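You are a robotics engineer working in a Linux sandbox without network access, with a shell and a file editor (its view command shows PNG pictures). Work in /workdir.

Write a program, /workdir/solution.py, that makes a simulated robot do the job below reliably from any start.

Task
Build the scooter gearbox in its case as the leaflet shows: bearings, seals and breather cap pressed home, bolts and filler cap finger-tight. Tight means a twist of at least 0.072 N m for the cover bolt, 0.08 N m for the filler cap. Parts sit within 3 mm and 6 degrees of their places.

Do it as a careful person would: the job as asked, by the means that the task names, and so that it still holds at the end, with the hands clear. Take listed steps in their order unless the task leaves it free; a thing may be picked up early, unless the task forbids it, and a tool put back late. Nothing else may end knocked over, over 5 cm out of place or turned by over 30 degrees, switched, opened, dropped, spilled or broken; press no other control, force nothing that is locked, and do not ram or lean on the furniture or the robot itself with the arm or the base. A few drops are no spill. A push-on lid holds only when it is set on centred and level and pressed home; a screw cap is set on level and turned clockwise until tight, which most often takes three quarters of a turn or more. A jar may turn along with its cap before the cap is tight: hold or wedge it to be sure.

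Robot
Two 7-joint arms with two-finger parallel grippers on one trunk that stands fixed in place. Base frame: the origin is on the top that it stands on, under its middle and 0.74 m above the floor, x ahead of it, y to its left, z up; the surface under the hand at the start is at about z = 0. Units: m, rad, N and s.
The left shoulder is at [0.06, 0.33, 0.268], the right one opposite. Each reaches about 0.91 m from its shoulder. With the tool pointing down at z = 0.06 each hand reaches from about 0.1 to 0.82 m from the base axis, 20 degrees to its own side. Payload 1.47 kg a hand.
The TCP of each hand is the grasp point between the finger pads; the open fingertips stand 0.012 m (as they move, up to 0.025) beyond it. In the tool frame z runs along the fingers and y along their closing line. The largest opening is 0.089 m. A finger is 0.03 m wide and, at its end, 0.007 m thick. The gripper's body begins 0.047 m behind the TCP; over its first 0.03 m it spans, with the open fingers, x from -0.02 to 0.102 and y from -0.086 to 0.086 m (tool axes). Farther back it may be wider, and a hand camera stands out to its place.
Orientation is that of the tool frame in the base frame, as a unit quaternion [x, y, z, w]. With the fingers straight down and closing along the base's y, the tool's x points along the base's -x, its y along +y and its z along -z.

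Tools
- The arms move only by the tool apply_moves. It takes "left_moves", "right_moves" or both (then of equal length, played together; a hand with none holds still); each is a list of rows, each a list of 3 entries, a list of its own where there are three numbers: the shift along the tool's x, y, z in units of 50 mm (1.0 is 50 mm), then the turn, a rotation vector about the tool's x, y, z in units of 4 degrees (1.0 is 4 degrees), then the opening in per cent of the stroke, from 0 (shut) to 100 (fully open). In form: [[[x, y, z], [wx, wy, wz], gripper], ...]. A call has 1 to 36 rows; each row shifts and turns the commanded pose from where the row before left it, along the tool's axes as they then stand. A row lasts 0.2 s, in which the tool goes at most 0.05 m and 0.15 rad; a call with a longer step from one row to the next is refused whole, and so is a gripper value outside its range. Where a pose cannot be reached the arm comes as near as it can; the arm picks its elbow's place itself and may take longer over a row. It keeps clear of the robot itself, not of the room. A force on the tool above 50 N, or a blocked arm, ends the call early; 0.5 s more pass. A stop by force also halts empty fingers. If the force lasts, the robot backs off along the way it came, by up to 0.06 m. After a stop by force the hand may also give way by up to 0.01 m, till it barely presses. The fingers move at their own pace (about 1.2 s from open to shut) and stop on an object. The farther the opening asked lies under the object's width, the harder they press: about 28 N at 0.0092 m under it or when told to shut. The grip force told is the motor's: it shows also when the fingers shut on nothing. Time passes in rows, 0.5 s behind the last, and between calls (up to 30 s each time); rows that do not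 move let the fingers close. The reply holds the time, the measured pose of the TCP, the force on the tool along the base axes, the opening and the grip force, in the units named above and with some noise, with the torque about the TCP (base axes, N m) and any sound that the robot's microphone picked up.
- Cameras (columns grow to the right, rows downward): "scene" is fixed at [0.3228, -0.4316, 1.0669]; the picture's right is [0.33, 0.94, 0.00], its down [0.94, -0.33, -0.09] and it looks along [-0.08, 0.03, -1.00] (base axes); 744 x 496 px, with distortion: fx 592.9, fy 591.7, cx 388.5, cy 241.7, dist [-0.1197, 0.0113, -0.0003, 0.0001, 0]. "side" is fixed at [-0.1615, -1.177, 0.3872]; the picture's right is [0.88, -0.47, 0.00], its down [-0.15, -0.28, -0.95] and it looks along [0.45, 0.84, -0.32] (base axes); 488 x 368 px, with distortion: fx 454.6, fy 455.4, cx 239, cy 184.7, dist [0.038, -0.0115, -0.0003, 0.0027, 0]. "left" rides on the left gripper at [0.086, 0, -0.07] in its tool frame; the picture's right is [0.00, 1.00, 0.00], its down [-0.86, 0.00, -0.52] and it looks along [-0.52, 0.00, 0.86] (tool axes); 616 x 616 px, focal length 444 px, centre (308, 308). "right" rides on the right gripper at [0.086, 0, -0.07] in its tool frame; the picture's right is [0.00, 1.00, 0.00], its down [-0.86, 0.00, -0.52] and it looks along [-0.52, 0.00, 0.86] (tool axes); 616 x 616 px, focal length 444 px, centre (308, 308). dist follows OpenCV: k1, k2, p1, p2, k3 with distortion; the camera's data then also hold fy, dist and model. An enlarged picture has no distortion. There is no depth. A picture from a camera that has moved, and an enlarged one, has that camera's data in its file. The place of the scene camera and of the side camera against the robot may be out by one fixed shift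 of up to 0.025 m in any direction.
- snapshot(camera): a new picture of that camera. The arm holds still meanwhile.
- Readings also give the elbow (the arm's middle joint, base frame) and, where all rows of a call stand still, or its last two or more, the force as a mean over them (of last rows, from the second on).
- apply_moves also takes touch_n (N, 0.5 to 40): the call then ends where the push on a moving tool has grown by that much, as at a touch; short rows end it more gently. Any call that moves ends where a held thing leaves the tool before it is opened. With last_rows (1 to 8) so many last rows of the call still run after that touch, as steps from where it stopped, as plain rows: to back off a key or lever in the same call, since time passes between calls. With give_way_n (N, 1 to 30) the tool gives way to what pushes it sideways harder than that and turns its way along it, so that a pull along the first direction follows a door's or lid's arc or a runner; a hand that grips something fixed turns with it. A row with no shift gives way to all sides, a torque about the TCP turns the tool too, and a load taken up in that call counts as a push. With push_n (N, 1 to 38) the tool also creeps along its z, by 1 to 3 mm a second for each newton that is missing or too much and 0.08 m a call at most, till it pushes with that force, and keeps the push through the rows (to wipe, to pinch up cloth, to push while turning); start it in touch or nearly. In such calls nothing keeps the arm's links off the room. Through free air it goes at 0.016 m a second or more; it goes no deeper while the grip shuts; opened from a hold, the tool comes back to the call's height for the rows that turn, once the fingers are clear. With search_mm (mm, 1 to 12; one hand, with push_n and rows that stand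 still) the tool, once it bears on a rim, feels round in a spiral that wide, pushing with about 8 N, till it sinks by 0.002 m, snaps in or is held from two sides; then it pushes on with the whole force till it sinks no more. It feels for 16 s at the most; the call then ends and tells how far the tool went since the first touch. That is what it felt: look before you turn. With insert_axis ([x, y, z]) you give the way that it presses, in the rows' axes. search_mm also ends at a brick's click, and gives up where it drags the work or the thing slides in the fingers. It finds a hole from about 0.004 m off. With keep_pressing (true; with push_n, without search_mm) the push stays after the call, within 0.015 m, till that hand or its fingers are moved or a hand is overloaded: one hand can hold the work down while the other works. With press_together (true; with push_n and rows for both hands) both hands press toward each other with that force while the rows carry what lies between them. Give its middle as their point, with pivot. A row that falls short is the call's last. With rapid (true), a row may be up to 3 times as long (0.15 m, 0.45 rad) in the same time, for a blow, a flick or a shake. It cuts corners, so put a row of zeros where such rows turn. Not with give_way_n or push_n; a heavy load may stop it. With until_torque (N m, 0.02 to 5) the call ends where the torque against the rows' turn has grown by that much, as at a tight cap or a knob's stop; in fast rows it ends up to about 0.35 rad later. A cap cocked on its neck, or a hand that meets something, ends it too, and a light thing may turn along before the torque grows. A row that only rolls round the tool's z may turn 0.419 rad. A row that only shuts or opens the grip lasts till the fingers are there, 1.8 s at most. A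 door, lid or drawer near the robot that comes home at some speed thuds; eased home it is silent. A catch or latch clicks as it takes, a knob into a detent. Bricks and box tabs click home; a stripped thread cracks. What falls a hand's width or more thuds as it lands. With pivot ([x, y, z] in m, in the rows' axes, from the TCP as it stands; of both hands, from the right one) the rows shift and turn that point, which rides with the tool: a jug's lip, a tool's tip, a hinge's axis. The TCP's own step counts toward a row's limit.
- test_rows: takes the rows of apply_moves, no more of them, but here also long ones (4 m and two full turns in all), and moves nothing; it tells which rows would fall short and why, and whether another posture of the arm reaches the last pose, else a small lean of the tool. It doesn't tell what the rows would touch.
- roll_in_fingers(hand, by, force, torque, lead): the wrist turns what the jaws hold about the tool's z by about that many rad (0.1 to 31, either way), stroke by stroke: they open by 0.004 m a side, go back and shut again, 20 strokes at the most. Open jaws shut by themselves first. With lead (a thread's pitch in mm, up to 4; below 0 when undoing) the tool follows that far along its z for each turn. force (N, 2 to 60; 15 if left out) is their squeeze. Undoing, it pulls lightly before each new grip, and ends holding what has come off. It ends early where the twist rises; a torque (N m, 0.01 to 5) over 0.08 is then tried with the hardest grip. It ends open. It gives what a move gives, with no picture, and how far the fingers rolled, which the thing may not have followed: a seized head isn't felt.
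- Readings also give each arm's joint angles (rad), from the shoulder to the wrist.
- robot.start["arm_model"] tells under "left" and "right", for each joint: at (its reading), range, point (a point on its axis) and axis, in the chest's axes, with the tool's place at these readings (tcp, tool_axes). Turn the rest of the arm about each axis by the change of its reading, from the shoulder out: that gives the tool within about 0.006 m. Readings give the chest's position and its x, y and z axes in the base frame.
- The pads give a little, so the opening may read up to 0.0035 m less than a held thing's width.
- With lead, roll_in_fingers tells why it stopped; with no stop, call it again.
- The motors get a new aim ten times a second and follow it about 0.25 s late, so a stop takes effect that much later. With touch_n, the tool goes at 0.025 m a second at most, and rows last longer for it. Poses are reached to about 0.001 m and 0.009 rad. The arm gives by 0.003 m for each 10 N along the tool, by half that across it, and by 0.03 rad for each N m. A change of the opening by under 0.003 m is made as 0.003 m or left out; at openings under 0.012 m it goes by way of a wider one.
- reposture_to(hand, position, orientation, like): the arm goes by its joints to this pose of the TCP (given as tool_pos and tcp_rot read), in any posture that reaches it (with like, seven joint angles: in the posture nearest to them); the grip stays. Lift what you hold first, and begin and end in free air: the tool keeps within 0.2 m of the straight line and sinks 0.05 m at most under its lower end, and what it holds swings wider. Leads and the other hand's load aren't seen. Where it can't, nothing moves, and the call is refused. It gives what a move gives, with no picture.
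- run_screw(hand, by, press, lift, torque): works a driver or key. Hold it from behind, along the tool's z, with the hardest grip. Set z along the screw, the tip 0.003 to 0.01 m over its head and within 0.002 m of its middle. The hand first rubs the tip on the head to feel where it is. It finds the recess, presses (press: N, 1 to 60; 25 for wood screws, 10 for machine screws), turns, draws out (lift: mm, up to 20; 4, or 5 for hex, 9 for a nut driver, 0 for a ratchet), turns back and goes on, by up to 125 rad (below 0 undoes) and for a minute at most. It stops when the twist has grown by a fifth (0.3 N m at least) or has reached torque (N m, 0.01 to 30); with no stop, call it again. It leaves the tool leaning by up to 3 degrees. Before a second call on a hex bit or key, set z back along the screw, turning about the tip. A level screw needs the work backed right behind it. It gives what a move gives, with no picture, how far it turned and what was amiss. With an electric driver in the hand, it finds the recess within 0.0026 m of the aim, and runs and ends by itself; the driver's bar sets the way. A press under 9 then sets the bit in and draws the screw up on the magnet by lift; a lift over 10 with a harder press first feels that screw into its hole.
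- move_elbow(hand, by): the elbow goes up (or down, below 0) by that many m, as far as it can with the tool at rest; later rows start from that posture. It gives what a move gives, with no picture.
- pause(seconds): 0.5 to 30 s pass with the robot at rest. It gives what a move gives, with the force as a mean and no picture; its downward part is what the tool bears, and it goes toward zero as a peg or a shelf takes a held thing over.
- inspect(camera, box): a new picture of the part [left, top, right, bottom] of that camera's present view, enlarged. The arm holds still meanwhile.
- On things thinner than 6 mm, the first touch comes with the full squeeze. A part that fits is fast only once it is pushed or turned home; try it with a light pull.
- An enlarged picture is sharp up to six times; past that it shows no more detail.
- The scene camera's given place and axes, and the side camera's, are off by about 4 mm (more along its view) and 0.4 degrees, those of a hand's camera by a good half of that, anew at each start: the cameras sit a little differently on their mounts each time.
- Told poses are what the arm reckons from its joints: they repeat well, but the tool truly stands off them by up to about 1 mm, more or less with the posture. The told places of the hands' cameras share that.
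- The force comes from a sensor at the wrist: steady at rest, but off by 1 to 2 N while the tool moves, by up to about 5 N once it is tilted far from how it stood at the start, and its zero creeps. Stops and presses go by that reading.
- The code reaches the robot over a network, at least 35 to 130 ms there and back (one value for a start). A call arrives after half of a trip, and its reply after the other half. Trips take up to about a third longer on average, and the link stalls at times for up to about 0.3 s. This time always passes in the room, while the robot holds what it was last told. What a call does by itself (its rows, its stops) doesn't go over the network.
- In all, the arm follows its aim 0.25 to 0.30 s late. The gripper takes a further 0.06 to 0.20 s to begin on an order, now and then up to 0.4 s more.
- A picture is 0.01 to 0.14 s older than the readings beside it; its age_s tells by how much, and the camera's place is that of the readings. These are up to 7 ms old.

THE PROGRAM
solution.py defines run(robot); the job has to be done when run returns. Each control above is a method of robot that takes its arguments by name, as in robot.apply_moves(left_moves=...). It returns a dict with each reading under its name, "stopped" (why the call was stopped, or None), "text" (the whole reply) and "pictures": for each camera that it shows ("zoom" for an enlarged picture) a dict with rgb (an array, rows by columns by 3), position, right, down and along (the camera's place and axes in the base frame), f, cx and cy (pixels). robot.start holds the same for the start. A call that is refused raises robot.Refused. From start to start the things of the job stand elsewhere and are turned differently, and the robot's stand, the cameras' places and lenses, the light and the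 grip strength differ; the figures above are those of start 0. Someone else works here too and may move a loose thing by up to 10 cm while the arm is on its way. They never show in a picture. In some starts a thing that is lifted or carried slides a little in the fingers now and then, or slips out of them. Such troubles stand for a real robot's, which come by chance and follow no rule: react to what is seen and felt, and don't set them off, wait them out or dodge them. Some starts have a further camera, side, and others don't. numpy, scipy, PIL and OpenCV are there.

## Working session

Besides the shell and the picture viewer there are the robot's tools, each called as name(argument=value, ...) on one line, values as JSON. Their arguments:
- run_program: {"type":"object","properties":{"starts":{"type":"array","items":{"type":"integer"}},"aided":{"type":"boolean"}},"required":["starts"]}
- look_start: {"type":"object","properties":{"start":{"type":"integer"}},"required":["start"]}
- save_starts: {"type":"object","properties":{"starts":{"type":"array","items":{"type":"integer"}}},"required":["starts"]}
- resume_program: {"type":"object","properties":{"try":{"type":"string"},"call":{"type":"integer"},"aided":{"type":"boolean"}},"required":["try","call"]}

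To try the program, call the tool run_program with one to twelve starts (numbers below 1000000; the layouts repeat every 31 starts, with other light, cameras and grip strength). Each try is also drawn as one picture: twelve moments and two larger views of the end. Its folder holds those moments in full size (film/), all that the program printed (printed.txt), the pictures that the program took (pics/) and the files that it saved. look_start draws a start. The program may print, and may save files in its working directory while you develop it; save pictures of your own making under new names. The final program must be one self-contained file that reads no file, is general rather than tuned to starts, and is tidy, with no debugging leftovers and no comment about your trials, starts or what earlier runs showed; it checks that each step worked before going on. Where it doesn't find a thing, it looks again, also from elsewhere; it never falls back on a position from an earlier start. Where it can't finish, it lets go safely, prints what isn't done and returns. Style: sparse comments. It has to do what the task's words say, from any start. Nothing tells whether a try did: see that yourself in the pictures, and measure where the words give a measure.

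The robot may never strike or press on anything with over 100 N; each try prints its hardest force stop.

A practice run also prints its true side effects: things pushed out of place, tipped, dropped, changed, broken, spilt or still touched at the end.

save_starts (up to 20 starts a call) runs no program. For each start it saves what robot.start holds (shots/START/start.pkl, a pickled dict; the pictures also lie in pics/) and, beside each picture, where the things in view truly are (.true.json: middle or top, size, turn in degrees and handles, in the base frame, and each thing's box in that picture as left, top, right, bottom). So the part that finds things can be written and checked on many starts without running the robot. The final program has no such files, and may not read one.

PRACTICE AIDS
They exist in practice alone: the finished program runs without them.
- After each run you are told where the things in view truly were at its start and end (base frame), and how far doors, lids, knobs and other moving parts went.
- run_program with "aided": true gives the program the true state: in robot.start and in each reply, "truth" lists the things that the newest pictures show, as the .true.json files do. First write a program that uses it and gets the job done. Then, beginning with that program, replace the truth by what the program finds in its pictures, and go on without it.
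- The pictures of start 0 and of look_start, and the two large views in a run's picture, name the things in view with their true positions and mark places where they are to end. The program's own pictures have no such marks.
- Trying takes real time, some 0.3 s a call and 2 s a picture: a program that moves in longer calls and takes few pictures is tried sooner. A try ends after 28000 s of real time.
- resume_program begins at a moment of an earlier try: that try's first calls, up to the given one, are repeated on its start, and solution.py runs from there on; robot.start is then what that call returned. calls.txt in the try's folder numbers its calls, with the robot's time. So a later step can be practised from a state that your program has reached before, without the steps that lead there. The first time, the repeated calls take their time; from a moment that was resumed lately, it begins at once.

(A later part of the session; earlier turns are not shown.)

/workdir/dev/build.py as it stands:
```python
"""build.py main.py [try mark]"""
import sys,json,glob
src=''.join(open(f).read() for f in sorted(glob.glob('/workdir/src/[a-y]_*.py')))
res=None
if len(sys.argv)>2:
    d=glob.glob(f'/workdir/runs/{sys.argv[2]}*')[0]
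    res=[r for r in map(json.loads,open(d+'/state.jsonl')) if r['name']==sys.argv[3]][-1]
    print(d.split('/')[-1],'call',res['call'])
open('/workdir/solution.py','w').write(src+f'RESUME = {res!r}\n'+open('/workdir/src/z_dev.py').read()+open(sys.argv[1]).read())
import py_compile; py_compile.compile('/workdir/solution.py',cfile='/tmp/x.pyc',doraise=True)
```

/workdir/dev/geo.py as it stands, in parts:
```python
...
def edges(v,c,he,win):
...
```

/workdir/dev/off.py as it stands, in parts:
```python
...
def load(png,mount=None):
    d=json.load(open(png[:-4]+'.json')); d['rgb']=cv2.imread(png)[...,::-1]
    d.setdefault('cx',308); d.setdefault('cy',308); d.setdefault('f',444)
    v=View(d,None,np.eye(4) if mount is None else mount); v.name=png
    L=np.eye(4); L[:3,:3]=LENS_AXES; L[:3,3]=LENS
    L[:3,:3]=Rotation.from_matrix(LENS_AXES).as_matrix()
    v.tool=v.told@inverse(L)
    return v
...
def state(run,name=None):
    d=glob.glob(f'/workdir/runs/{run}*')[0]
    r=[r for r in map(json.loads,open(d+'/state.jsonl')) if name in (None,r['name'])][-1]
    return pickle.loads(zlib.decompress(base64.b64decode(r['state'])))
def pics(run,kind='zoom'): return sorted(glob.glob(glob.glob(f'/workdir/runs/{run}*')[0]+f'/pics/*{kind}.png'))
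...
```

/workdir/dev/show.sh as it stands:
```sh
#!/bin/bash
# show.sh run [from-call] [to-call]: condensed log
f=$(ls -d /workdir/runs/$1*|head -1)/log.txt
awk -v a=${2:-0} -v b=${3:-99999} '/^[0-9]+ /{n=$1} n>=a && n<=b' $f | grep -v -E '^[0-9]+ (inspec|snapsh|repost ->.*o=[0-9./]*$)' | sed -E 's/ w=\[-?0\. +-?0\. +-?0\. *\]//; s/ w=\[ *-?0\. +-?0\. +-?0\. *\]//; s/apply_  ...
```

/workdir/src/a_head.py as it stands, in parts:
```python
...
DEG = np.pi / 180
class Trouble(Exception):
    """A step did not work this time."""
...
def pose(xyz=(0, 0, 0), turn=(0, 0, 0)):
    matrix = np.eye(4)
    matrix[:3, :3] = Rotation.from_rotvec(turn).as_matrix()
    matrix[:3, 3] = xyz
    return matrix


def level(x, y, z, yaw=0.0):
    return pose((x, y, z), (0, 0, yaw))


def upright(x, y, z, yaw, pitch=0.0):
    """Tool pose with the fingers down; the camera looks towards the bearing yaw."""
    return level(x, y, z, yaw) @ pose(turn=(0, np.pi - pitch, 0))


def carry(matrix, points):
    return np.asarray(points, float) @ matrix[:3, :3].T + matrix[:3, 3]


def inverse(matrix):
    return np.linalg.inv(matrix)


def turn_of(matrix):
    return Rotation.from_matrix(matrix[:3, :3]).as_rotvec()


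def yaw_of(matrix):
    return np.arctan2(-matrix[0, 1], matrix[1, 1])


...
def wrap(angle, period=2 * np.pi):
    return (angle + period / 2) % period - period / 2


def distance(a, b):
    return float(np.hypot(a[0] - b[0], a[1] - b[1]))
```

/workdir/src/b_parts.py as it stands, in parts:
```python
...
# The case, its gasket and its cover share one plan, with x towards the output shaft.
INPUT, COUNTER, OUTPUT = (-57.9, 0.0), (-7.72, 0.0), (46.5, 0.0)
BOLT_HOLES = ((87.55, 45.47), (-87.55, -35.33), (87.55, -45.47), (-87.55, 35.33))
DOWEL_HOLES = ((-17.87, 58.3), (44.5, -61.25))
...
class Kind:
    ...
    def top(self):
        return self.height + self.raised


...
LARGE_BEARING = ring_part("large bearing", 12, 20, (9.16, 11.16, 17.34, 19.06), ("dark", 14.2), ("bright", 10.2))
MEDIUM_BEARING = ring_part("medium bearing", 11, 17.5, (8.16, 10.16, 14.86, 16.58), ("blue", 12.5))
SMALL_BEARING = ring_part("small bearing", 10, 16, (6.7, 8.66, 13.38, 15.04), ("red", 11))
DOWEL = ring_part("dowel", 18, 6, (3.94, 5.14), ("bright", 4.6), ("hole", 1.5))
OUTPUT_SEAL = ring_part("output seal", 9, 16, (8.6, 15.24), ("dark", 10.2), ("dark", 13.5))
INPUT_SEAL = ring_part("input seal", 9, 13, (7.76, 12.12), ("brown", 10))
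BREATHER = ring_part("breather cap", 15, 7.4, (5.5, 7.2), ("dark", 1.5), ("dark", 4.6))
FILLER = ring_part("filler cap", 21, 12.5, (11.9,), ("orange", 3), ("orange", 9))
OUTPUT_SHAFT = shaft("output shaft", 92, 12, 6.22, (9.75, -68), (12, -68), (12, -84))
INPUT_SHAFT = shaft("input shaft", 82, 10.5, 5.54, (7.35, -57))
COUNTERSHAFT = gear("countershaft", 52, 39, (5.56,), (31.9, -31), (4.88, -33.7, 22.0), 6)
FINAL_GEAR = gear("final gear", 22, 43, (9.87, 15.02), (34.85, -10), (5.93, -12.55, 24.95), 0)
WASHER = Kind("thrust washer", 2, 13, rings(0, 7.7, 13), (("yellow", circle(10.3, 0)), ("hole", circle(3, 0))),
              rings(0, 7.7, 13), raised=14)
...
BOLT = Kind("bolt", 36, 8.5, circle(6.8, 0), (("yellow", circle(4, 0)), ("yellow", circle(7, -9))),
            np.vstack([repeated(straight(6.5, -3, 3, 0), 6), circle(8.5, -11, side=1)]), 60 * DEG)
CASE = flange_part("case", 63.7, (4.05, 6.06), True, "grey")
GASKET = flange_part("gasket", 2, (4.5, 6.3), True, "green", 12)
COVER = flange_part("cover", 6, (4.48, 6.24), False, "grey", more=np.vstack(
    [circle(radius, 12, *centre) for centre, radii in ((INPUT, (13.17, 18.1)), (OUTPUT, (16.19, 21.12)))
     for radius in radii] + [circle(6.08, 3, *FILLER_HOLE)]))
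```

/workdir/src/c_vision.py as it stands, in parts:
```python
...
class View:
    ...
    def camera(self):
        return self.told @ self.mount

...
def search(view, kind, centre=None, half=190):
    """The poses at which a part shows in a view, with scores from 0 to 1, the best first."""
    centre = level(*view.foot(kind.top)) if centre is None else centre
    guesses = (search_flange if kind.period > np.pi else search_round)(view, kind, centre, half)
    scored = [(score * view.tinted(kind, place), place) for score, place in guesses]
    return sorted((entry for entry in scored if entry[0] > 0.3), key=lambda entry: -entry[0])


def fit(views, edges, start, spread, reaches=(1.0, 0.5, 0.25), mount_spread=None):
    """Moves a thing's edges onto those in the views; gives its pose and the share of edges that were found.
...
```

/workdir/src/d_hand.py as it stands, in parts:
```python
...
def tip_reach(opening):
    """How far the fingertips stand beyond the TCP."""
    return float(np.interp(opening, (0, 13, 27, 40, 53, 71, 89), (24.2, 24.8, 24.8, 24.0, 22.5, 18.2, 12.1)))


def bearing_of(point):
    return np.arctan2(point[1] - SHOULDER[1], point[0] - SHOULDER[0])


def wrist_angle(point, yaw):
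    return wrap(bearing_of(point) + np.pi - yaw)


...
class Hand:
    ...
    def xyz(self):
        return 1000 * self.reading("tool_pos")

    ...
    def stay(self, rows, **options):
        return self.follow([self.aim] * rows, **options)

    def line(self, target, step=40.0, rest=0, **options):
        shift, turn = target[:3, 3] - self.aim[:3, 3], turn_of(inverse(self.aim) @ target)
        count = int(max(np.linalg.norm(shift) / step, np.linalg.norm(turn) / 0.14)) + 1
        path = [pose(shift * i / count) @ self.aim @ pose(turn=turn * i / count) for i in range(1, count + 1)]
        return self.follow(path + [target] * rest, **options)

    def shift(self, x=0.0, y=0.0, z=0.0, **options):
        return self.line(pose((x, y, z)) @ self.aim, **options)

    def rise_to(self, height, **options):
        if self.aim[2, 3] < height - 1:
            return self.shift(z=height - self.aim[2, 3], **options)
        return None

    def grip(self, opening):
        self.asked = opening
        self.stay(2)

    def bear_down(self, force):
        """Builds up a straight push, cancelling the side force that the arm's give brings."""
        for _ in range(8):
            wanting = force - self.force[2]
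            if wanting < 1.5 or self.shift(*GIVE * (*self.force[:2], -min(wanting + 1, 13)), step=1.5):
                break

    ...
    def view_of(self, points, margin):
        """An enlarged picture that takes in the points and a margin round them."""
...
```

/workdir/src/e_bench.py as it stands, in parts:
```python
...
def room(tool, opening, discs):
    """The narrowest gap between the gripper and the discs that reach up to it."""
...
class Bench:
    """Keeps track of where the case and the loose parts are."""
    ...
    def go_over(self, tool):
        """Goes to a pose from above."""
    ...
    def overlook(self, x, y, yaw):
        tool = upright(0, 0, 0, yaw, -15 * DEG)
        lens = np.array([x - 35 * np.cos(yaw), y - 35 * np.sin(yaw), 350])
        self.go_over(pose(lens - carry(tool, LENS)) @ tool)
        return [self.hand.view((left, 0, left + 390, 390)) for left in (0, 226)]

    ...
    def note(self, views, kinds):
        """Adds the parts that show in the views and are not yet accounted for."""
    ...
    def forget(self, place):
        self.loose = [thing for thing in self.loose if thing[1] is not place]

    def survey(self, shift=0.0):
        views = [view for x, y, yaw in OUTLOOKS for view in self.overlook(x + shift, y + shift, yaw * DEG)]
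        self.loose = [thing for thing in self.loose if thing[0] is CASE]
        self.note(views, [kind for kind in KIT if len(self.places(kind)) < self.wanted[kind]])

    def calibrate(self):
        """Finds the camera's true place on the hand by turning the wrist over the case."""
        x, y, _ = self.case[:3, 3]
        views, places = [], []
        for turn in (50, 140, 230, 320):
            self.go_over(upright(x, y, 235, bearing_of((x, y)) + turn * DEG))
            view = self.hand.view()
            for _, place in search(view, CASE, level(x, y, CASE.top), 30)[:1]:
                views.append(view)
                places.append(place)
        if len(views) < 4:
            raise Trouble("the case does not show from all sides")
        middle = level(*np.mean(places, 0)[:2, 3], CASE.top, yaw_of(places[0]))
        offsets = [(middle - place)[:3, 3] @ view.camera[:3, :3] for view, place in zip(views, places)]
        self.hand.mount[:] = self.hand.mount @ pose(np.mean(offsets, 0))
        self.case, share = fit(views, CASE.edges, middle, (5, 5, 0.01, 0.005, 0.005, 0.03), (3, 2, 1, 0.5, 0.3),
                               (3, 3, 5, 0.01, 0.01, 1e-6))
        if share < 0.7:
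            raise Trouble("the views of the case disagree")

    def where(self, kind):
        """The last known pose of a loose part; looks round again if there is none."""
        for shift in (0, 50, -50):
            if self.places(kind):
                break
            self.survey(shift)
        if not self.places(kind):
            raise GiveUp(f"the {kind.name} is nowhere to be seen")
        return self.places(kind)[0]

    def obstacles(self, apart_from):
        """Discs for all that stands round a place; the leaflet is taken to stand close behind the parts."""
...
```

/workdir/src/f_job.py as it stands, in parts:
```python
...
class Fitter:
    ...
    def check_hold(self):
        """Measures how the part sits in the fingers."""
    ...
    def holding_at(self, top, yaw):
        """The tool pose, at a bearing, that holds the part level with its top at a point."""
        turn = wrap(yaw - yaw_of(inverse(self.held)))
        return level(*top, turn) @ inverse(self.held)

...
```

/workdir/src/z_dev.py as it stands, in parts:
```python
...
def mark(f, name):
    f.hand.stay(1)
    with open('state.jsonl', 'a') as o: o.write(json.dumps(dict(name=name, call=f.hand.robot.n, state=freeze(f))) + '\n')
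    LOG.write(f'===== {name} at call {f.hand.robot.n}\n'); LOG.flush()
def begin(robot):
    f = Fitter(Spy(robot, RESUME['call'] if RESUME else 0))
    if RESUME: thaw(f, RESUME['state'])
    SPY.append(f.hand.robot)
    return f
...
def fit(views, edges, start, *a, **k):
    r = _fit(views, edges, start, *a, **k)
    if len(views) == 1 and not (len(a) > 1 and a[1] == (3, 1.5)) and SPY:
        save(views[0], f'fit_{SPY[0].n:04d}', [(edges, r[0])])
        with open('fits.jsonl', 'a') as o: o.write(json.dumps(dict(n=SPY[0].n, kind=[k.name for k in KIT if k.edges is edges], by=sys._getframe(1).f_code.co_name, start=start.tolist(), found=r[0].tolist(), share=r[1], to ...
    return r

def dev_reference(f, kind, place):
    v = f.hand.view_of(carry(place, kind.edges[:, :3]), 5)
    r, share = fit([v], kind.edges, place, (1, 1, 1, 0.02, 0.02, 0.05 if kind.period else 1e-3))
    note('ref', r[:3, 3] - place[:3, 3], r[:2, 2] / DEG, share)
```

```bash
cd /workdir && cat > /tmp/a.py <<'E'
exec(open('/workdir/dev/off.py').read())
s=state('012'); m=s['mount']; case=s['bench']['case']; print(m[:3,3],turn_of(m)/DEG)
for p in pics('010','right')+pics('012','right')+pics('013','right'):
    v=load(p,m)
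    if distance(v.tool[:3,3],case[:3,3])>90: continue
    r,sh=fit([v],CASE.edges,case,(1,1,.5,.002,.002,.003),(1.5,.7,.35))
    out=''
    for k,c,z in ((SMALL_BEARING,INPUT,25.7),(MEDIUM_BEARING,COUNTER,26.7),(LARGE_BEARING,OUTPUT,27.7)):
        g=r@level(*c,z-63.7)
        b,s2=fit([v],k.edges,g,(1,1,.05,.002,.002,.001),(1,.5,.3))
        if s2>.45: out+=f' {k.name[0]} {(inverse(g)@b)[:2,3]} {s2:.2f}'
    print(p[14:17],p[-13:-10],v.tool[:3,3].round(),round(yaw_of(v.tool)/DEG),(r-case)[:3,3],f'{(yaw_of(r)-yaw_of(case))/DEG:.2f} {sh:.2f}',out)
E
python /tmp/a.py
```

```text
[ 0.6   0.77 -3.25] [0.34 0.06 0.04]
010 034 [ 243. -432.  235.] 21 [-0.09 -0.05  0.28] 0.05 0.96 
010 039 [ 243. -431.  235.] 111 [-0.02  0.12 -0.06] 0.00 0.96 
010 043 [ 242. -431.  234.] -159 [ 0.07 -0.05 -0.08] -0.02 0.95 
010 048 [ 243. -432.  235.] -69 [-0.04 -0.16  0.02] 0.02 0.93 
010 067 [ 240. -372.  112.] -90 [-0.54 -0.34  0.17] -0.01 0.54 
010 072 [ 239. -374.   49.] -91 [-0.68 -1.02  0.45] 0.06 0.42 
010 100 [ 241. -422.  113.] 90 [-0.23 -0.04  0.14] -0.01 0.72 
010 105 [ 240. -422.   48.] 90 [-0.57 -0.01  0.28] -0.02 0.69  s [ 0.03 -0.02] 0.94
010 132 [ 240. -476.  113.] 90 [-0.39  0.04  0.4 ] 0.00 0.76  s [0.01 0.01] 0.56
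010 137 [ 240. -476.   48.] 90 [-0.56  0.11  0.3 ] 0.02 0.85  s [0.24 0.06] 0.91 m [0.21 0.05] 0.97
012 177 [ 240. -477.  162.] 90 [-0.21  0.11  0.42] -0.04 0.71  l [ 0.22 -0.01] 0.82
012 188 [ 240. -475.  109.] 90 [-0.28  0.16  0.22] -0.03 0.70  l [ 0.01 -0.02] 0.48
012 209 [ 240. -373.  201.] -90 [-0.27 -0.34 -0.07] 0.02 0.63  s [ 0.12 -0.03] 0.94 m [0.24 0.03] 0.46
012 218 [ 240. -373.   98.] -90 [-0.58 -0.62  0.16] 0.01 0.45 
012 239 [ 240. -422.  188.] 90 [-0.33 -0.06  0.1 ] -0.01 0.60  m [ 0.19 -0.06] 0.54 l [ 0.06 -0.03] 0.61
012 248 [ 241. -422.   94.] 90 [-0.32  0.29  0.43] 0.02 0.66  l [ 0.14 -0.01] 0.48
012 268 [ 241. -476.  159.] 90 [-0.22  0.11  0.24] 0.02 0.54 
012 282 [ 240. -477.  110.] 90 [-0.45  0.09  0.21] -0.02 0.70 
012 302 [ 240. -422.  144.] 90 [-0.4 -0.   0.1] 0.01 0.72 
012 318 [ 240. -423.   95.] 90 [-0.56  0.19  0.51] -0.00 0.66 
012 338 [ 298. -412.  155.] -165 [-0.55 -0.23 -0.38] -0.12 0.69 
012 346 [ 297. -413.   96.] -165 [-0.81 -0.3  -0.2 ] -0.06 0.56 
012 377 [ 180. -476.  156.] 15 [ 0.28 -0.11  0.71] 0.07 0.74 
012 383 [ 182. -475.   97.] 15 [-0.08  0.14  0.75] 0.01 0.57 
013 243 [ 241. -422.  108.] 90 [-0.48  0.11  0.15] -0.03 0.65  l [ 0.17 -0.03] 0.49
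013 247 [ 241. -421.  103.] 90 [-0.12  0.19  0.18] 0.01 0.66  l [ 0.16 -0.03] 0.49
013 252 [ 241. -421.  101.] 90 [-0.27  0.    0.19] 0.01 0.65  l [ 0.13 -0.01] 0.49
013 256 [ 242. -422.   98.] 90 [-0.35  0.    0.31] 0.01 0.65  l [ 0.15 -0.02] 0.49
013 260 [ 241. -422.   94.] 90 [-0.28 -0.08  0.17] 0.01 0.65  l [ 0.17 -0.01] 0.49
013 264 [ 241. -422.   92.] 90 [-0.62  0.16  0.07] 0.01 0.64  l [ 0.17 -0.01] 0.48
013 268 [ 241. -421.   89.] 90 [-0.63  0.12  0.18] 0.00 0.64  l [ 0.15 -0.02] 0.49
013 273 [ 241. -421.   87.] 90 [-0.5   0.18  0.35] -0.01 0.64  l [ 0.17 -0.02] 0.47
013 274 [ 241. -421.   87.] 90 [-0.49  0.17  0.35] -0.01 0.62  l [ 0.18 -0.02] 0.48
```

```bash
cd /workdir && cat > dev/m3.py <<'E'
def tr(hand, *names):
    for t in hand.robot.snapshot(camera='right').get('truth', []):
        if any(n in t['name'] for n in names): note('T', t['name'], t['centre'], t['yaw'], t['tilt'], t['foot_top_z'])
def run(robot):
    f = begin(robot); hand, bench = f.hand, f.bench
    yaw = yaw_of(bench.case) + 180 * DEG
    seat = carry(bench.case, (*COUNTER, 71 - CASE.top)) + (-0.4, -0.7, 0); note(seat)
    hand.line(f.holding_at(seat + (0, 0, 22), yaw), step=15)
    for off, mode in (((0, 0), 0), ((0, -1.5), 0), ((1.5, 0), 0), ((-1.5, 0), 0), ((0, -2.2), 1), ((2.5, 0), 1), ((-2.5, -1), 1)):
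        note('OFFSET', off, mode)
        hand.line(f.holding_at(seat + (*off, 10), yaw), step=3, rest=1)
        note(f.top - seat)
        if mode: r = hand.stay(2, push_n=10, search_mm=4)
        else: r = hand.stay(12, push_n=6)
        note(f.top - seat, hand.reply['stopped'])
        tr(hand, 'input shaft', 'countershaft')
        hand.shift(z=seat[2] + 16 - f.top[2] + hand.xyz[2] - hand.aim[2, 3], step=2)
        f.check_hold()
E
python dev/build.py dev/m3.py 012 'countershaft above'; cat shots/0/pics/000_scene.true.json | python -c "import json,sys; d=json.load(sys.stdin); print([k for k in d], {k:v for k,v in d.items() if k!='things'})"
```

```text
012_start0 call 207
['time_s', 'things'] {'time_s': 0.0}
```

resume_program(try="012_start0", call=207, aided=true)

```text
start 0: the program ran to its end; ended at 392 s after 36 calls; force stops 0; side effects: gb counter is still touched; picture: runs/014_start0/film.png
truly, at the start (base frame, m): input shaft middle [0.417, -0.317, 0.047], turned -87.0 degrees; countershaft middle [0.422, -0.402, 0.032], turned -87.0 degrees; output shaft middle [0.427, -0.487, 0.052], turned -87.0 degrees; final gear middle [0.273, -0.648, 0.011], turned -94.0 degrees; thrust washer middle [0.386, -0.597, 0.015], turned -106.0 degrees; hollow dowel middle [0.116, -0.6, 0.009], turned -68.0 degrees; hollow dowel middle [0.203, -0.604, 0.009], turned -57.0 degrees; case gasket middle [0.375, -0.154, 0.013], turned -97.0 degrees; gearbox cover middle [0.176, -0.138, 0.009], turned -68.0 degrees; small ball bearing middle [0.156, -0.641, 0.005], turned -98.0 degrees; medium ball bearing middle [0.157, -0.718, 0.006], turned -82.0 degrees; large ball bearing middle [0.07, -0.696, 0.006], turned -77.0 degrees; cover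 bolt middle [0.448, -0.548, 0.018], turned -88.0 degrees; cover bolt middle [0.45, -0.584, 0.018], turned -88.0 degrees; cover bolt middle [0.451, -0.62, 0.018], turned -88.0 degrees; cover bolt middle [0.452, -0.656, 0.018], turned -88.0 degrees
truly, at the end (base frame, m): input shaft middle [0.24, -0.373, 0.059], turned 94.0 degrees; countershaft middle [0.236, -0.428, 0.062], turned 107.0 degrees; output shaft middle [0.239, -0.483, 0.067], turned -12.0 degrees; final gear middle [0.273, -0.648, 0.011], turned -94.0 degrees; thrust washer middle [0.386, -0.597, 0.015], turned -106.0 degrees; hollow dowel middle [0.116, -0.6, 0.009], turned -68.0 degrees; hollow dowel middle [0.203, -0.604, 0.009], turned -57.0 degrees; case gasket middle [0.375, -0.154, 0.013], turned -97.0 degrees; gearbox cover middle [0.176, -0.138, 0.009], turned -68.0 degrees; small ball bearing middle [0.24, -0.373, 0.021], turned -142.0 degrees; medium ball bearing middle [0.24, -0.423, 0.022], turned 108.0 degrees; large ball bearing middle [0.24, -0.477, 0.022], turned -78.0 degrees; cover bolt middle [0.448, -0.548, 0.018], turned -88.0 degrees; cover bolt middle [0.45, -0.584, 0.018], turned -88.0 degrees; cover bolt middle [0.451, -0.62, 0.018], turned -88.0 degrees; cover bolt middle [0.452, -0.656, 0.018], turned -88.0 degrees
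```

```bash
cd /workdir && W=420 dev/show.sh 014
```

```text
 [ 240.03 -423.3 71.02]
208 r6 d=[ 0.1 -0.4 81.3] w=[-1. 0.5 0. ] g=0.0 -> t=306 p=[ 239.9 -422.9 108.4] yaw=90.0 tilt=[-0.5 0. ] F=[-0.2 -0.1 -3.4] T=[ 0.01 -0.05 -0.01] o=14.7/28
 OFFSET (0, 0) 0
209 r6 d=[-0. -0.2 12. ] g=0.0 -> t=308 p=[ 239.7 -423. 96.4] yaw=90.0 tilt=[-0.6 0. ] F=[ 0. 0. -3.3] T=[-0.01 -0.01 -0.01] o=14.7/27
 [-0.57 -0.25 10.46]
210 r12 d=[0. 0. 0.] g=0.0 push_n=6 -> t=311 p=[ 240.5 -423.2 86.8] yaw=90.0 tilt=[-0.6 0. ] F=[-2.4 1. 3.1] T=[ 0.03 0.03 -0.02] o=14.7/28
 [ 0.23 -0.45 0.86] None
 T input shaft [0.24, -0.373, 0.059] 94.00 0 [0.018, 0.1]
 T countershaft [0.24, -0.423, 0.045] 93.00 0 [0.019, 0.071]
212 r9 d=[ 0.1 0.2 -16.1] g=0.0 -> t=314 p=[ 240.3 -423. 101.4] yaw=90.0 tilt=[-0.5 0. ] F=[-0.3 0. -3.6] T=[ 0. -0.04 -0.01] o=14.7/28
 hold [ 0.56 0.07 14.92] [ 0.27 -0.02 14.87] [0.12 0.58] 0.56
 OFFSET (0, -1.5) 0
214 r4 d=[1.8 0.1 6.1] w=[ 0.1 -0.1 0. ] g=0.0 -> t=315 p=[ 240.5 -424.3 95. ] yaw=90.0 tilt=[-0.5 0. ] F=[-0.3 0. -3.4] T=[ 0.01 -0.05 -0.01] o=14.7/28
 [ 0.36 -1.26 9.11]
215 r12 d=[0. 0. 0.] g=0.0 push_n=6 -> t=318 p=[ 240.4 -424.5 87.3] yaw=90.0 tilt=[-0.6 0. ] F=[-2.1 1.2 2.9] T=[ 0.08 0.08 -0.02] o=14.7/28
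 [ 0.22 -1.46 1.41] None
 T input shaft [0.24, -0.373, 0.059] 94.00 0 [0.018, 0.1]
 T countershaft [0.24, -0.424, 0.045] 93.00 2 [0.018, 0.073]
217 r8 d=[ 0. 0.2 -15.5] g=0.0 -> t=321 p=[ 240.4 -424.1 101.2] yaw=90.0 tilt=[-0.5 0. ] F=[-0.4 -0.3 -3.8] T=[ 0.03 -0.06 -0.01] o=14.7/28
 hold [ 0.27 -0.02 14.87] [ 0.37 -0.18 15.13] [1.86 0.42] 0.54
 OFFSET (1.5, 0) 0
219 r4 d=[-2.1 -1.3 5.7] w=[0.2 1.7 0. ] g=0.0 -> t=322 p=[ 241.4 -422.2 94.8] yaw=90.0 tilt=[-0.5 -1.6] F=[-0.3 0. -3.4] T=[ 0. -0.04 -0.01] o=14.7/28
 [1.42 0.3 8.66]
220 r12 d=[0. 0. 0.] g=0.0 push_n=6 -> t=325 p=[ 240.7 -422.7 88.9] yaw=90.0 tilt=[-0.6 -1.7] F=[-1.9 0.5 -2.9] T=[ 0.02 0.11 -0.01] o=14.7/28
 [ 0.7 -0.22 2.77] None
 T input shaft [0.24, -0.373, 0.059] 94.00 0 [0.018, 0.1]
 T countershaft [0.24, -0.423, 0.047] 93.00 1 [0.02, 0.074]
222 r7 d=[ 0.4 0.1 -12.4] g=0.0 -> t=327 p=[ 241.5 -423.2 101.8] yaw=90.0 tilt=[-0.3 -1.8] F=[ 0. -0.1 -3.5] T=[ 0.02 -0.01 -0.01] o=14.7/28
 hold [ 0.37 -0.18 15.13] [ 0.67 -0.48 14.88] [ 2.49 -0.18] 0.51
 OFFSET (-1.5, 0) 0
224 r4 d=[-0.7 3.4 6.3] w=[0.6 0.6 0. ] g=0.0 -> t=329 p=[ 237.9 -422.9 95.9] yaw=89.9 tilt=[-0. -2.4] F=[-0.1 -0.3 -3.4] T=[ 0.03 -0.03 0. ] o=14.7/28
 [-1.65 -0.9 10.04]
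225 r12 d=[0. 0. 0.] g=0.0 push_n=6 -> t=332 p=[ 238.9 -422.9 87.3] yaw=89.8 tilt=[ 0.3 -2.4] F=[1.9 1. 1.8] T=[-0.02 -0.07 0. ] o=14.7/28
 [-0.56 -0.9 1.45] None
 T input shaft [0.24, -0.373, 0.059] 94.00 0 [0.018, 0.1]
 T countershaft [0.24, -0.423, 0.045] 93.00 1 [0.018, 0.073]
227 r8 d=[ 0.7 -0. -15.1] g=0.0 -> t=334 p=[ 238. -423.4 100.1] yaw=89.8 tilt=[-0. -2.4] F=[ 0. 0.7 -3.6] T=[-0.07 0.05 -0.01] o=14.7/28
 hold [ 0.67 -0.48 14.88] [ 0.11 -0.26 15.45] [2.58 0.63] 0.27
 OFFSET (0, -2.2) 1
229 r4 d=[ 2.5 -1.9 5.5] w=[-0.8 0.1 -0. ] g=0.0 -> t=336 p=[ 240. -426.1 95.2] yaw=90.0 tilt=[-0.6 -2.7] F=[-0.1 0.5 -2.6] T=[ 0.02 -0.01 -0.01] o=14.7/28
 [ 0.08 -3.63 8.74]
230 r2 d=[0. 0. 0.] g=0.0 push_n=10 search_mm=4 -> t=348 p=[ 242.9 -426. 87.9] yaw=90.1 tilt=[-1.9 -2.4] F=[-0.1 0.2 -2. ] T=[-0.01 -0.09 -0.01] o=14.4/28 STOP row 2: it sank and bears again, or is held from two sides; the commanded pose is now the measured one || the right tool went since the first touch: [0.0023, 0.0002, -0.0073]
 [ 2.63 -3.44 1.44] row 2: it sank and bears again, or is held from two sides; the commanded pose is now the measured one
 T input shaft [0.24, -0.373, 0.059] 94.00 0 [0.018, 0.1]
 T countershaft [0.241, -0.425, 0.048] 102.00 6 [0.017, 0.079]
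232 r8 d=[ 0.6 0.5 -14.5] g=0.0 -> t=350 p=[ 243. -426.3 102.4] yaw=90.1 tilt=[-1.9 -2.2] F=[-0.3 0. -3.6] T=[-0.01 -0.07 -0.02] o=14.4/28
 hold [ 0.11 -0.26 15.45] [-0.42 -0.38 15.47] [2.36 0.9 ] 0.25
 OFFSET (2.5, 0) 1
234 r4 d=[-3.2 0.3 5.8] w=[1. 0. 0.3] g=0.0 -> t=351 p=[ 242.1 -423. 96.7] yaw=90.1 tilt=[-0.9 -2. ] F=[-0.2 -0.2 -3.3] T=[ 0.02 -0.03 -0.01] o=14.4/28
 [ 2.21 0.17 10.2 ]
235 r2 d=[0. 0. 0.] g=0.0 push_n=10 search_mm=4 -> t=369 p=[ 239.9 -427.2 87.9] yaw=93.0 tilt=[-0.2 -2.2] F=[0.9 2.6 3.9] T=[ 0.03 -0.13 -0.02] o=14.4/28 || the right tool went since the first touch: [-0.0034, -0.0035, -0.0055]
 [ 0.18 -4.05 1.4 ] None
 T input shaft [0.24, -0.373, 0.059] 94.00 0 [0.018, 0.1]
 T countershaft [0.24, -0.426, 0.048] 106.00 6 [0.017, 0.08]
237 r8 d=[ 0.6 0.2 -15.8] g=0.0 -> t=371 p=[ 239.6 -427.9 102.1] yaw=92.9 tilt=[-0.4 -2.1] F=[ 0. -0.4 -3.5] T=[ 0.05 -0.02 -0.01] o=14.4/28
 hold [-0.42 -0.38 15.47] [ 0.74 -0.12 14.24] [2.62 1.12] 0.22
 OFFSET (-2.5, -1) 1
239 r4 d=[-0.5 4.6 7.4] w=[-0.2 0.3 -0. ] g=0.0 -> t=373 p=[ 234.5 -428.3 94.4] yaw=92.9 tilt=[-0.4 -2.1] F=[ 0. -0.1 -3.3] T=[ 0.01 -0.01 -0.01] o=14.4/28
 [-5.48 -6.26 9.18]
240 r2 d=[0. 0. 0.] g=0.0 push_n=10 search_mm=4 -> t=390 p=[ 235.9 -426.5 91.9] yaw=94.7 tilt=[-0.3 -2.4] F=[-0.6 1.6 4.3] T=[ 0.16 -0.08 -0.01] o=14.4/28 || the right tool went since the first touch: [0.0003, 0.0024, -0.0014]
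 [-4.02 -4.51 6.68] None
 T input shaft [0.24, -0.373, 0.059] 94.00 0 [0.018, 0.1]
 T countershaft [0.236, -0.427, 0.053] 108.00 1 [0.026, 0.08]
242 r6 d=[ 0.5 0.2 -10.6] g=0.0 -> t=392 p=[ 236.6 -427.7 100.2] yaw=94.1 tilt=[-0.3 -2.4] F=[-0.4 -0.4 -3.5] T=[ 0.06 -0.07 -0.02] o=14.4/28
 hold [ 0.74 -0.12 14.24] [ 0.48 -0.21 15.4 ] [3.36 0.99] 0.18
```

```bash
cd /workdir && python - <<'E'
import re
p='src/b_parts.py'; s=open(p).read()
s=s.replace("INPUT, COUNTER, OUTPUT = (-57.9, 0.0), (-7.72, 0.0), (46.5, 0.0)","INPUT, COUNTER, OUTPUT = (-57.8, 0.0), (-7.6, 0.0), (46.6, 0.0)")
open(p,'w').write(s)
p='src/e_bench.py'; s=open(p).read()
a=s.index("    def calibrate(self):"); b=s.index("    def where(self, kind):")
s=s[:a]+'''    def calibrate(self):
        """Finds the camera's true place on the hand by turning the wrist over the case."""
        hand, (x, y, _) = self.hand, self.case[:3, 3]
        yaws = bearing_of((x, y)) + np.array([45, 135, 225, 315]) * DEG
        self.go_over(upright(x, y, 235, yaws[0]))
        views = []
        for height, yaw in zip([235] * 4 + [130] * 4, [*yaws, *yaws[::-1]]):
            hand.line(upright(x, y, height, yaw), rest=1)
            views.append(hand.view())
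        places = [place for view in views[:4] for _, place in search(view, CASE, level(x, y, CASE.top), 30)[:1]]
        if len(places) < 4:
            raise Trouble("the case does not show from all sides")
        case = level(*np.mean(places, 0)[:2, 3], CASE.top, yaw_of(places[0]))
        offsets = [(case - place)[:3, 3] @ view.camera[:3, :3] for view, place in zip(views, places)]
        hand.mount[:] = hand.mount @ pose(np.mean(offsets, 0))
        for count, reaches in ((4, (3, 2, 1, 0.5)), (8, (1.5, 1, 0.6))):
            case, share = fit(views[:count], CASE.edges, case, (5, 5, 0.01, 0.005, 0.005, 0.03), reaches,
                              (3, 3, 5, 0.01, 0.01, 1e-6))
        note("calibrated", share, hand.mount[:3, 3], turn_of(hand.mount) / DEG)
        if share < 0.6:
            raise Trouble("the views of the case disagree")
        self.case = case

'''+s[b:]
open(p,'w').write(s)
E
cat > src/f_job.py <<'E'
# Handling

@dataclass(frozen=True)
class Grasp:
    """The fingertips go depth below the part's top and close on width, at a spot and in one of the turns."""
    depth: float
    width: float
    turns: tuple = tuple(range(0, 360, 10))
    spot: tuple = (0.0, 0.0)
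    play: float = 12.0


GRASPS = {
    LARGE_BEARING: Grasp(6.5, 39.6), MEDIUM_BEARING: Grasp(6, 34.6), SMALL_BEARING: Grasp(5.5, 31.6),
    OUTPUT_SHAFT: Grasp(28, 16.6), INPUT_SHAFT: Grasp(28, 14.7), COUNTERSHAFT: Grasp(10.5, 14.7),
    FINAL_GEAR: Grasp(8.5, 30), WASHER: Grasp(4.5, 26, (90, 270)), DOWEL: Grasp(8, 12),
    GASKET: Grasp(4, 6, (-2,), (-3.0, -49.5)), COVER: Grasp(-1.5, 42.2, (90, 270), OUTPUT),
    BOLT: Grasp(7.5, 13, tuple(range(30, 360, 60)), play=10),
    OUTPUT_SEAL: Grasp(5.5, 31.5), INPUT_SEAL: Grasp(5.5, 25.5), BREATHER: Grasp(9, 14.5), FILLER: Grasp(10, 24.5),
}
PROBES = [(0.0, 0.0)] + [(radius * np.cos(angle), radius * np.sin(angle)) for radius in (1.0, 2.0)
                         for angle in np.array([0, 180, 120, 300, 240, 60]) * DEG + radius * 30 * DEG]


class Fitter:
    def __init__(self, robot):
        self.hand = Hand(robot, "right")
        self.bench = Bench(self.hand)
        self.kind = None
        self.held = None

    def grasp_pose(self, kind, place, yaw, above=0.0):
        grasp = GRASPS[kind]
        x, y, z = carry(place, (*grasp.spot, -grasp.depth))
        return upright(x, y, z + tip_reach(grasp.width) + above, yaw)

    def best_yaw(self, kind, place, yaws, above=0.0):
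        grasp, discs = GRASPS[kind], self.bench.obstacles(place)

        def merit(yaw):
            tool = self.grasp_pose(kind, place, yaw, above)
            gap = room(tool, grasp.width + grasp.play, discs)
            wrist = abs(wrist_angle(tool[:2, 3], yaw))
            return min(gap, 15) - 100 * max(wrist - 2.8, 0) - 0.5 * abs(wrap(yaw - yaw_of(self.hand.pose)))

        return max(yaws, key=merit)

    def look_closely(self, kind, place, earlier=()):
        """The part's pose as seen from just above it, or None; and the view."""
        view = self.hand.view_of(carry(place, ((0, 0, 0), (0, 0, -kind.height))), kind.radius + 14)
        for _, guess in search(view, kind, place, 14)[:1]:
            spread = (2, 2, 1 if earlier else 0.1, 0.004, 0.004, 0.1 if kind.period else 1e-3)
            found, share = fit([view, *earlier], kind.edges, guess, spread)
            note("look", kind.name, found[:3, 3] - place[:3, 3], found[2, 3] - kind.top, share)
            if share > 0.4:
                return found, view
        return None, view

    def pick(self, kind):
        hand, bench, grasp = self.hand, self.bench, GRASPS[kind]
        known = bench.where(kind)
        above = grasp.depth + (45 if kind.radius < 50 else 110)
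        yaw = self.best_yaw(kind, known, yaw_of(known) + np.array(grasp.turns) * DEG)
        wrist = wrist_angle(known[:2, 3], yaw)
        aside = self.best_yaw(kind, known, [yaw + turn for turn in (90 * DEG, -90 * DEG) if abs(wrist - turn) < 2.9], above)
        hand.asked = grasp.width + grasp.play
        bench.go_over(self.grasp_pose(kind, known, aside, above))
        place, view = self.look_closely(kind, known)
        if place is not None:
            hand.line(self.grasp_pose(kind, place, yaw, above), rest=1)
            place, _ = self.look_closely(kind, place, [view])
        if place is None:
            bench.forget(known)
            bench.note(bench.overlook(*known[:2, 3], yaw), [kind])
            raise Trouble(f"the {kind.name} is no longer where it was")
        if len(grasp.turns) < 10 and kind.period:
            yaw += wrap(yaw_of(place) - yaw_of(known), kind.period)
        tool = self.grasp_pose(kind, place, yaw)
        hand.line(pose((0, 0, abs(grasp.depth) + 12)) @ tool, step=15, touch_n=5)
        if hand.line(tool, step=3, rest=1, touch_n=5):
            raise Trouble(f"the fingers met something beside the {kind.name}")
        dev_reference(self, kind, place)
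        hand.grip(0)
        note("grip", hand.opening, hand.xyz - tool[:3, 3])
        if abs(hand.opening - grasp.width) > 2.5:
            raise Trouble(f"the fingers missed the {kind.name}")
        self.kind = kind
        self.held = inverse(hand.pose) @ place
        bench.forget(known)
        hand.shift(z=25, step=5)

    def check_hold(self):
        """Measures how the part sits in the fingers; its depth is only changed if it has clearly slid."""
        hand, kind = self.hand, self.kind
        expected = hand.pose @ self.held
        view = hand.view_of(carry(expected, kind.edges[:, :3]), 5)
        turn = 0.05 if kind.period else 1e-3
        place, share = fit([view], kind.edges, expected, (1, 1, 1, 0.02, 0.02, turn))
        free = inverse(hand.pose) @ place
        if abs(place[2, 3] - expected[2, 3]) < 1 and kind.radius < 50:
            place, share = fit([view], kind.edges, expected, (1, 1, 0.01, 0.02, 0.02, turn))
        new = inverse(hand.pose) @ place
        note("hold", self.held[:3, 3], free[:3, 3], new[:3, 3], new[:2, 2] / DEG, share)
        self.held = new

    def locate(self, kind, place):
        """Measures the work anew from where the hand now is."""
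        found, share = fit([self.hand.view()], kind.edges, place, (1, 1, 0.5, 0.002, 0.002, 0.003), (1.5, 0.7, 0.35))
        note("locate", found[:3, 3] - place[:3, 3], (yaw_of(found) - yaw_of(place)) / DEG, share)
        return found

    def holding_at(self, home, yaw, x=0.0, y=0.0, above=0.0):
        """The tool pose that holds the part level over its home; a round part may be turned to suit a bearing."""
        if self.kind.period < np.pi:
            home = level(*home[:3, 3], yaw - yaw_of(inverse(self.held)))
        return pose((x, y, above)) @ home @ inverse(self.held)

    @property
    def top(self):
        return (self.hand.pose @ self.held)[:3, 3]

    def feed(self, height, limit=6.0):
        """Lowers the part in small steps, giving way sideways, until its top is at a height or it bears."""
        hand, free = self.hand, self.hand.force
        for _ in range(int(self.top[2] - height) + 8):
            push = hand.force - free
            if self.top[2] < height + 0.4 or push[2] > limit:
                break
            hand.shift(*0.2 * push[:2] * (np.hypot(*push[:2]) > 1), -1.3)
        note("fed", self.top[2] - height, hand.force - free)

    def line_up(self, tool):
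        """Goes to a pose just short of a seat and makes sure that the part's foot is centred there."""
        hand, foot = self.hand, carry(self.held, (0, 0, -self.kind.height))
        for _ in range(4):
            hand.line(tool, step=3, touch_n=6)
            note("lined", carry(hand.pose, foot) - carry(tool, foot))
            if distance(carry(hand.pose, foot), carry(tool, foot)) < 0.45:
                break
            hand.shift(z=3)

    def enter(self, home, yaw, mouth, stop, limit=6.0):
        """Takes the part into a seat whose mouth it meets at a height over its home, and on down to stop."""
        for x, y in PROBES:
            self.line_up(self.holding_at(home, yaw, x, y, mouth + 2))
            self.feed(home[2, 3] + stop, limit)
            if self.top[2] < home[2, 3] + max(mouth - 3.5, stop + 1.2):
                return
            self.hand.rise_to(self.holding_at(home, yaw, above=mouth + 4)[2, 3], step=2)
            self.check_hold()
        raise Trouble(f"the {self.kind.name} does not go into its seat")

    def bring(self, spot, height, yaw, mouth, work=CASE):
        """Brings the held part to just short of its seat and measures both; gives the part's pose when home."""
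        hand, bench = self.hand, self.bench
        offset = level(*spot, height - CASE.top)
        home = bench.case @ offset
        bench.go_over(self.holding_at(home, yaw, above=bench.built_up + self.kind.height + 12 - height))
        self.check_hold()
        home = self.locate(work, bench.case) @ offset
        hand.line(self.holding_at(home, yaw, above=mouth + 8), step=15, rest=1, touch_n=6)
        return self.locate(work, bench.case) @ offset

    def let_go(self, play=4.0):
        hand = self.hand
        hand.grip(hand.opening + play)
        hand.shift(z=abs(GRASPS[self.kind].depth) + 10, step=5)
        self.bench.wanted[self.kind] -= 1
        self.kind = None

    def press(self, top, yaw, opening):
        """Presses a part home with the fingertips."""
        hand = self.hand
        tool = upright(*top + (0, 0, tip_reach(opening)), yaw)
        hand.grip(opening)
        hand.line(pose((0, 0, -3)) @ tool, step=1.5, touch_n=4)
        note("touch", hand.tips - top[2])
        for force in (15, 28, 38, 46):
            if not hand.snapped:
                hand.bear_down(force)
                note("press", hand.tips - top[2], hand.force, hand.snapped)
        hand.line(pose((0, 0, 8)) @ tool, step=5)


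E
python - <<'E'
p='/workdir/src/z_dev.py'; s=open(p).read()
s+='''
def tr(f, *names):
    for t in f.hand.robot.snapshot(camera='right').get('truth', []):
        if any(n in t['name'] for n in names): note('T', t['name'], t['centre'], t['yaw'], t['tilt'], t['foot_top_z'])
'''
s=s.replace("if len(views) == 1 and not","if len(views) <= 2 and not").replace("mount=views[0].mount.tolist()))","mount=views[0].mount.tolist(), others=[v.told.tolist() for v in views[1:]]))")
open(p,'w').write(s)
E
cat > dev/m1.py <<'E'
def run(robot):
    f = begin(robot); hand, bench = f.hand, f.bench
    left = Hand(hand.robot, 'left')
    left.rise_to(390); left.line(upright(320,170,400,-20*DEG))
    bench.survey()
    bench.calibrate()
    mark(f, 'start')
    for kind, spot, turn in ((SMALL_BEARING, INPUT, 0), (MEDIUM_BEARING, COUNTER, 180), (LARGE_BEARING, OUTPUT, 180)):
        f.pick(kind)
        yaw = yaw_of(bench.case) + turn * DEG
        home = f.bring(spot, 15.7 + kind.height, yaw, 8)
        hand.snapped = False
        f.enter(home, yaw, 8, 8.8 - kind.height + GRASPS[kind].depth)
        f.let_go(3)
        f.press(home[:3, 3], yaw, 0)
        mark(f, kind.name)
    for kind, spot, turn, z in ((OUTPUT_SHAFT, OUTPUT, 180, 112), (INPUT_SHAFT, INPUT, 0, 100), (COUNTERSHAFT, COUNTER, 180, 71)):
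        f.pick(kind)
        yaw = yaw_of(bench.case) + turn * DEG
        home = f.bring(spot, z, yaw, 8 if z > 80 else 14)
        f.enter(home, yaw, 8, 0.5)
        f.let_go(6)
        bench.built_up = 112
        tr(f, 'shaft')
        mark(f, kind.name)
    f.pick(FINAL_GEAR)
    home = f.bring(OUTPUT, 66, yaw, 68)
    mark(f, 'final gear above')
    f.enter(home, yaw, 68, 62)
    f.enter(home, yaw, 19, -2)
    f.let_go(6)
    tr(f, 'shaft', 'gear')
    mark(f, 'final gear')
    f.pick(WASHER)
    home = f.bring(COUNTER, 61, yaw, 12)
    f.enter(home, yaw, 12, 3)
    f.let_go(6)
    tr(f, 'shaft', 'gear', 'washer')
    mark(f, 'washer')
    f.pick(DOWEL)
    yaw = yaw_of(bench.case) + 285 * DEG
    home = f.bring(DOWEL_HOLES[0], 73, yaw, 9)
    mark(f, 'dowel above')
    f.enter(home, yaw, 8.7, 0, 15)
    tr(f, 'dowel')
    f.let_go(6)
    tr(f, 'dowel')
E
python dev/build.py dev/m1.py
```

```text
(no output)
```

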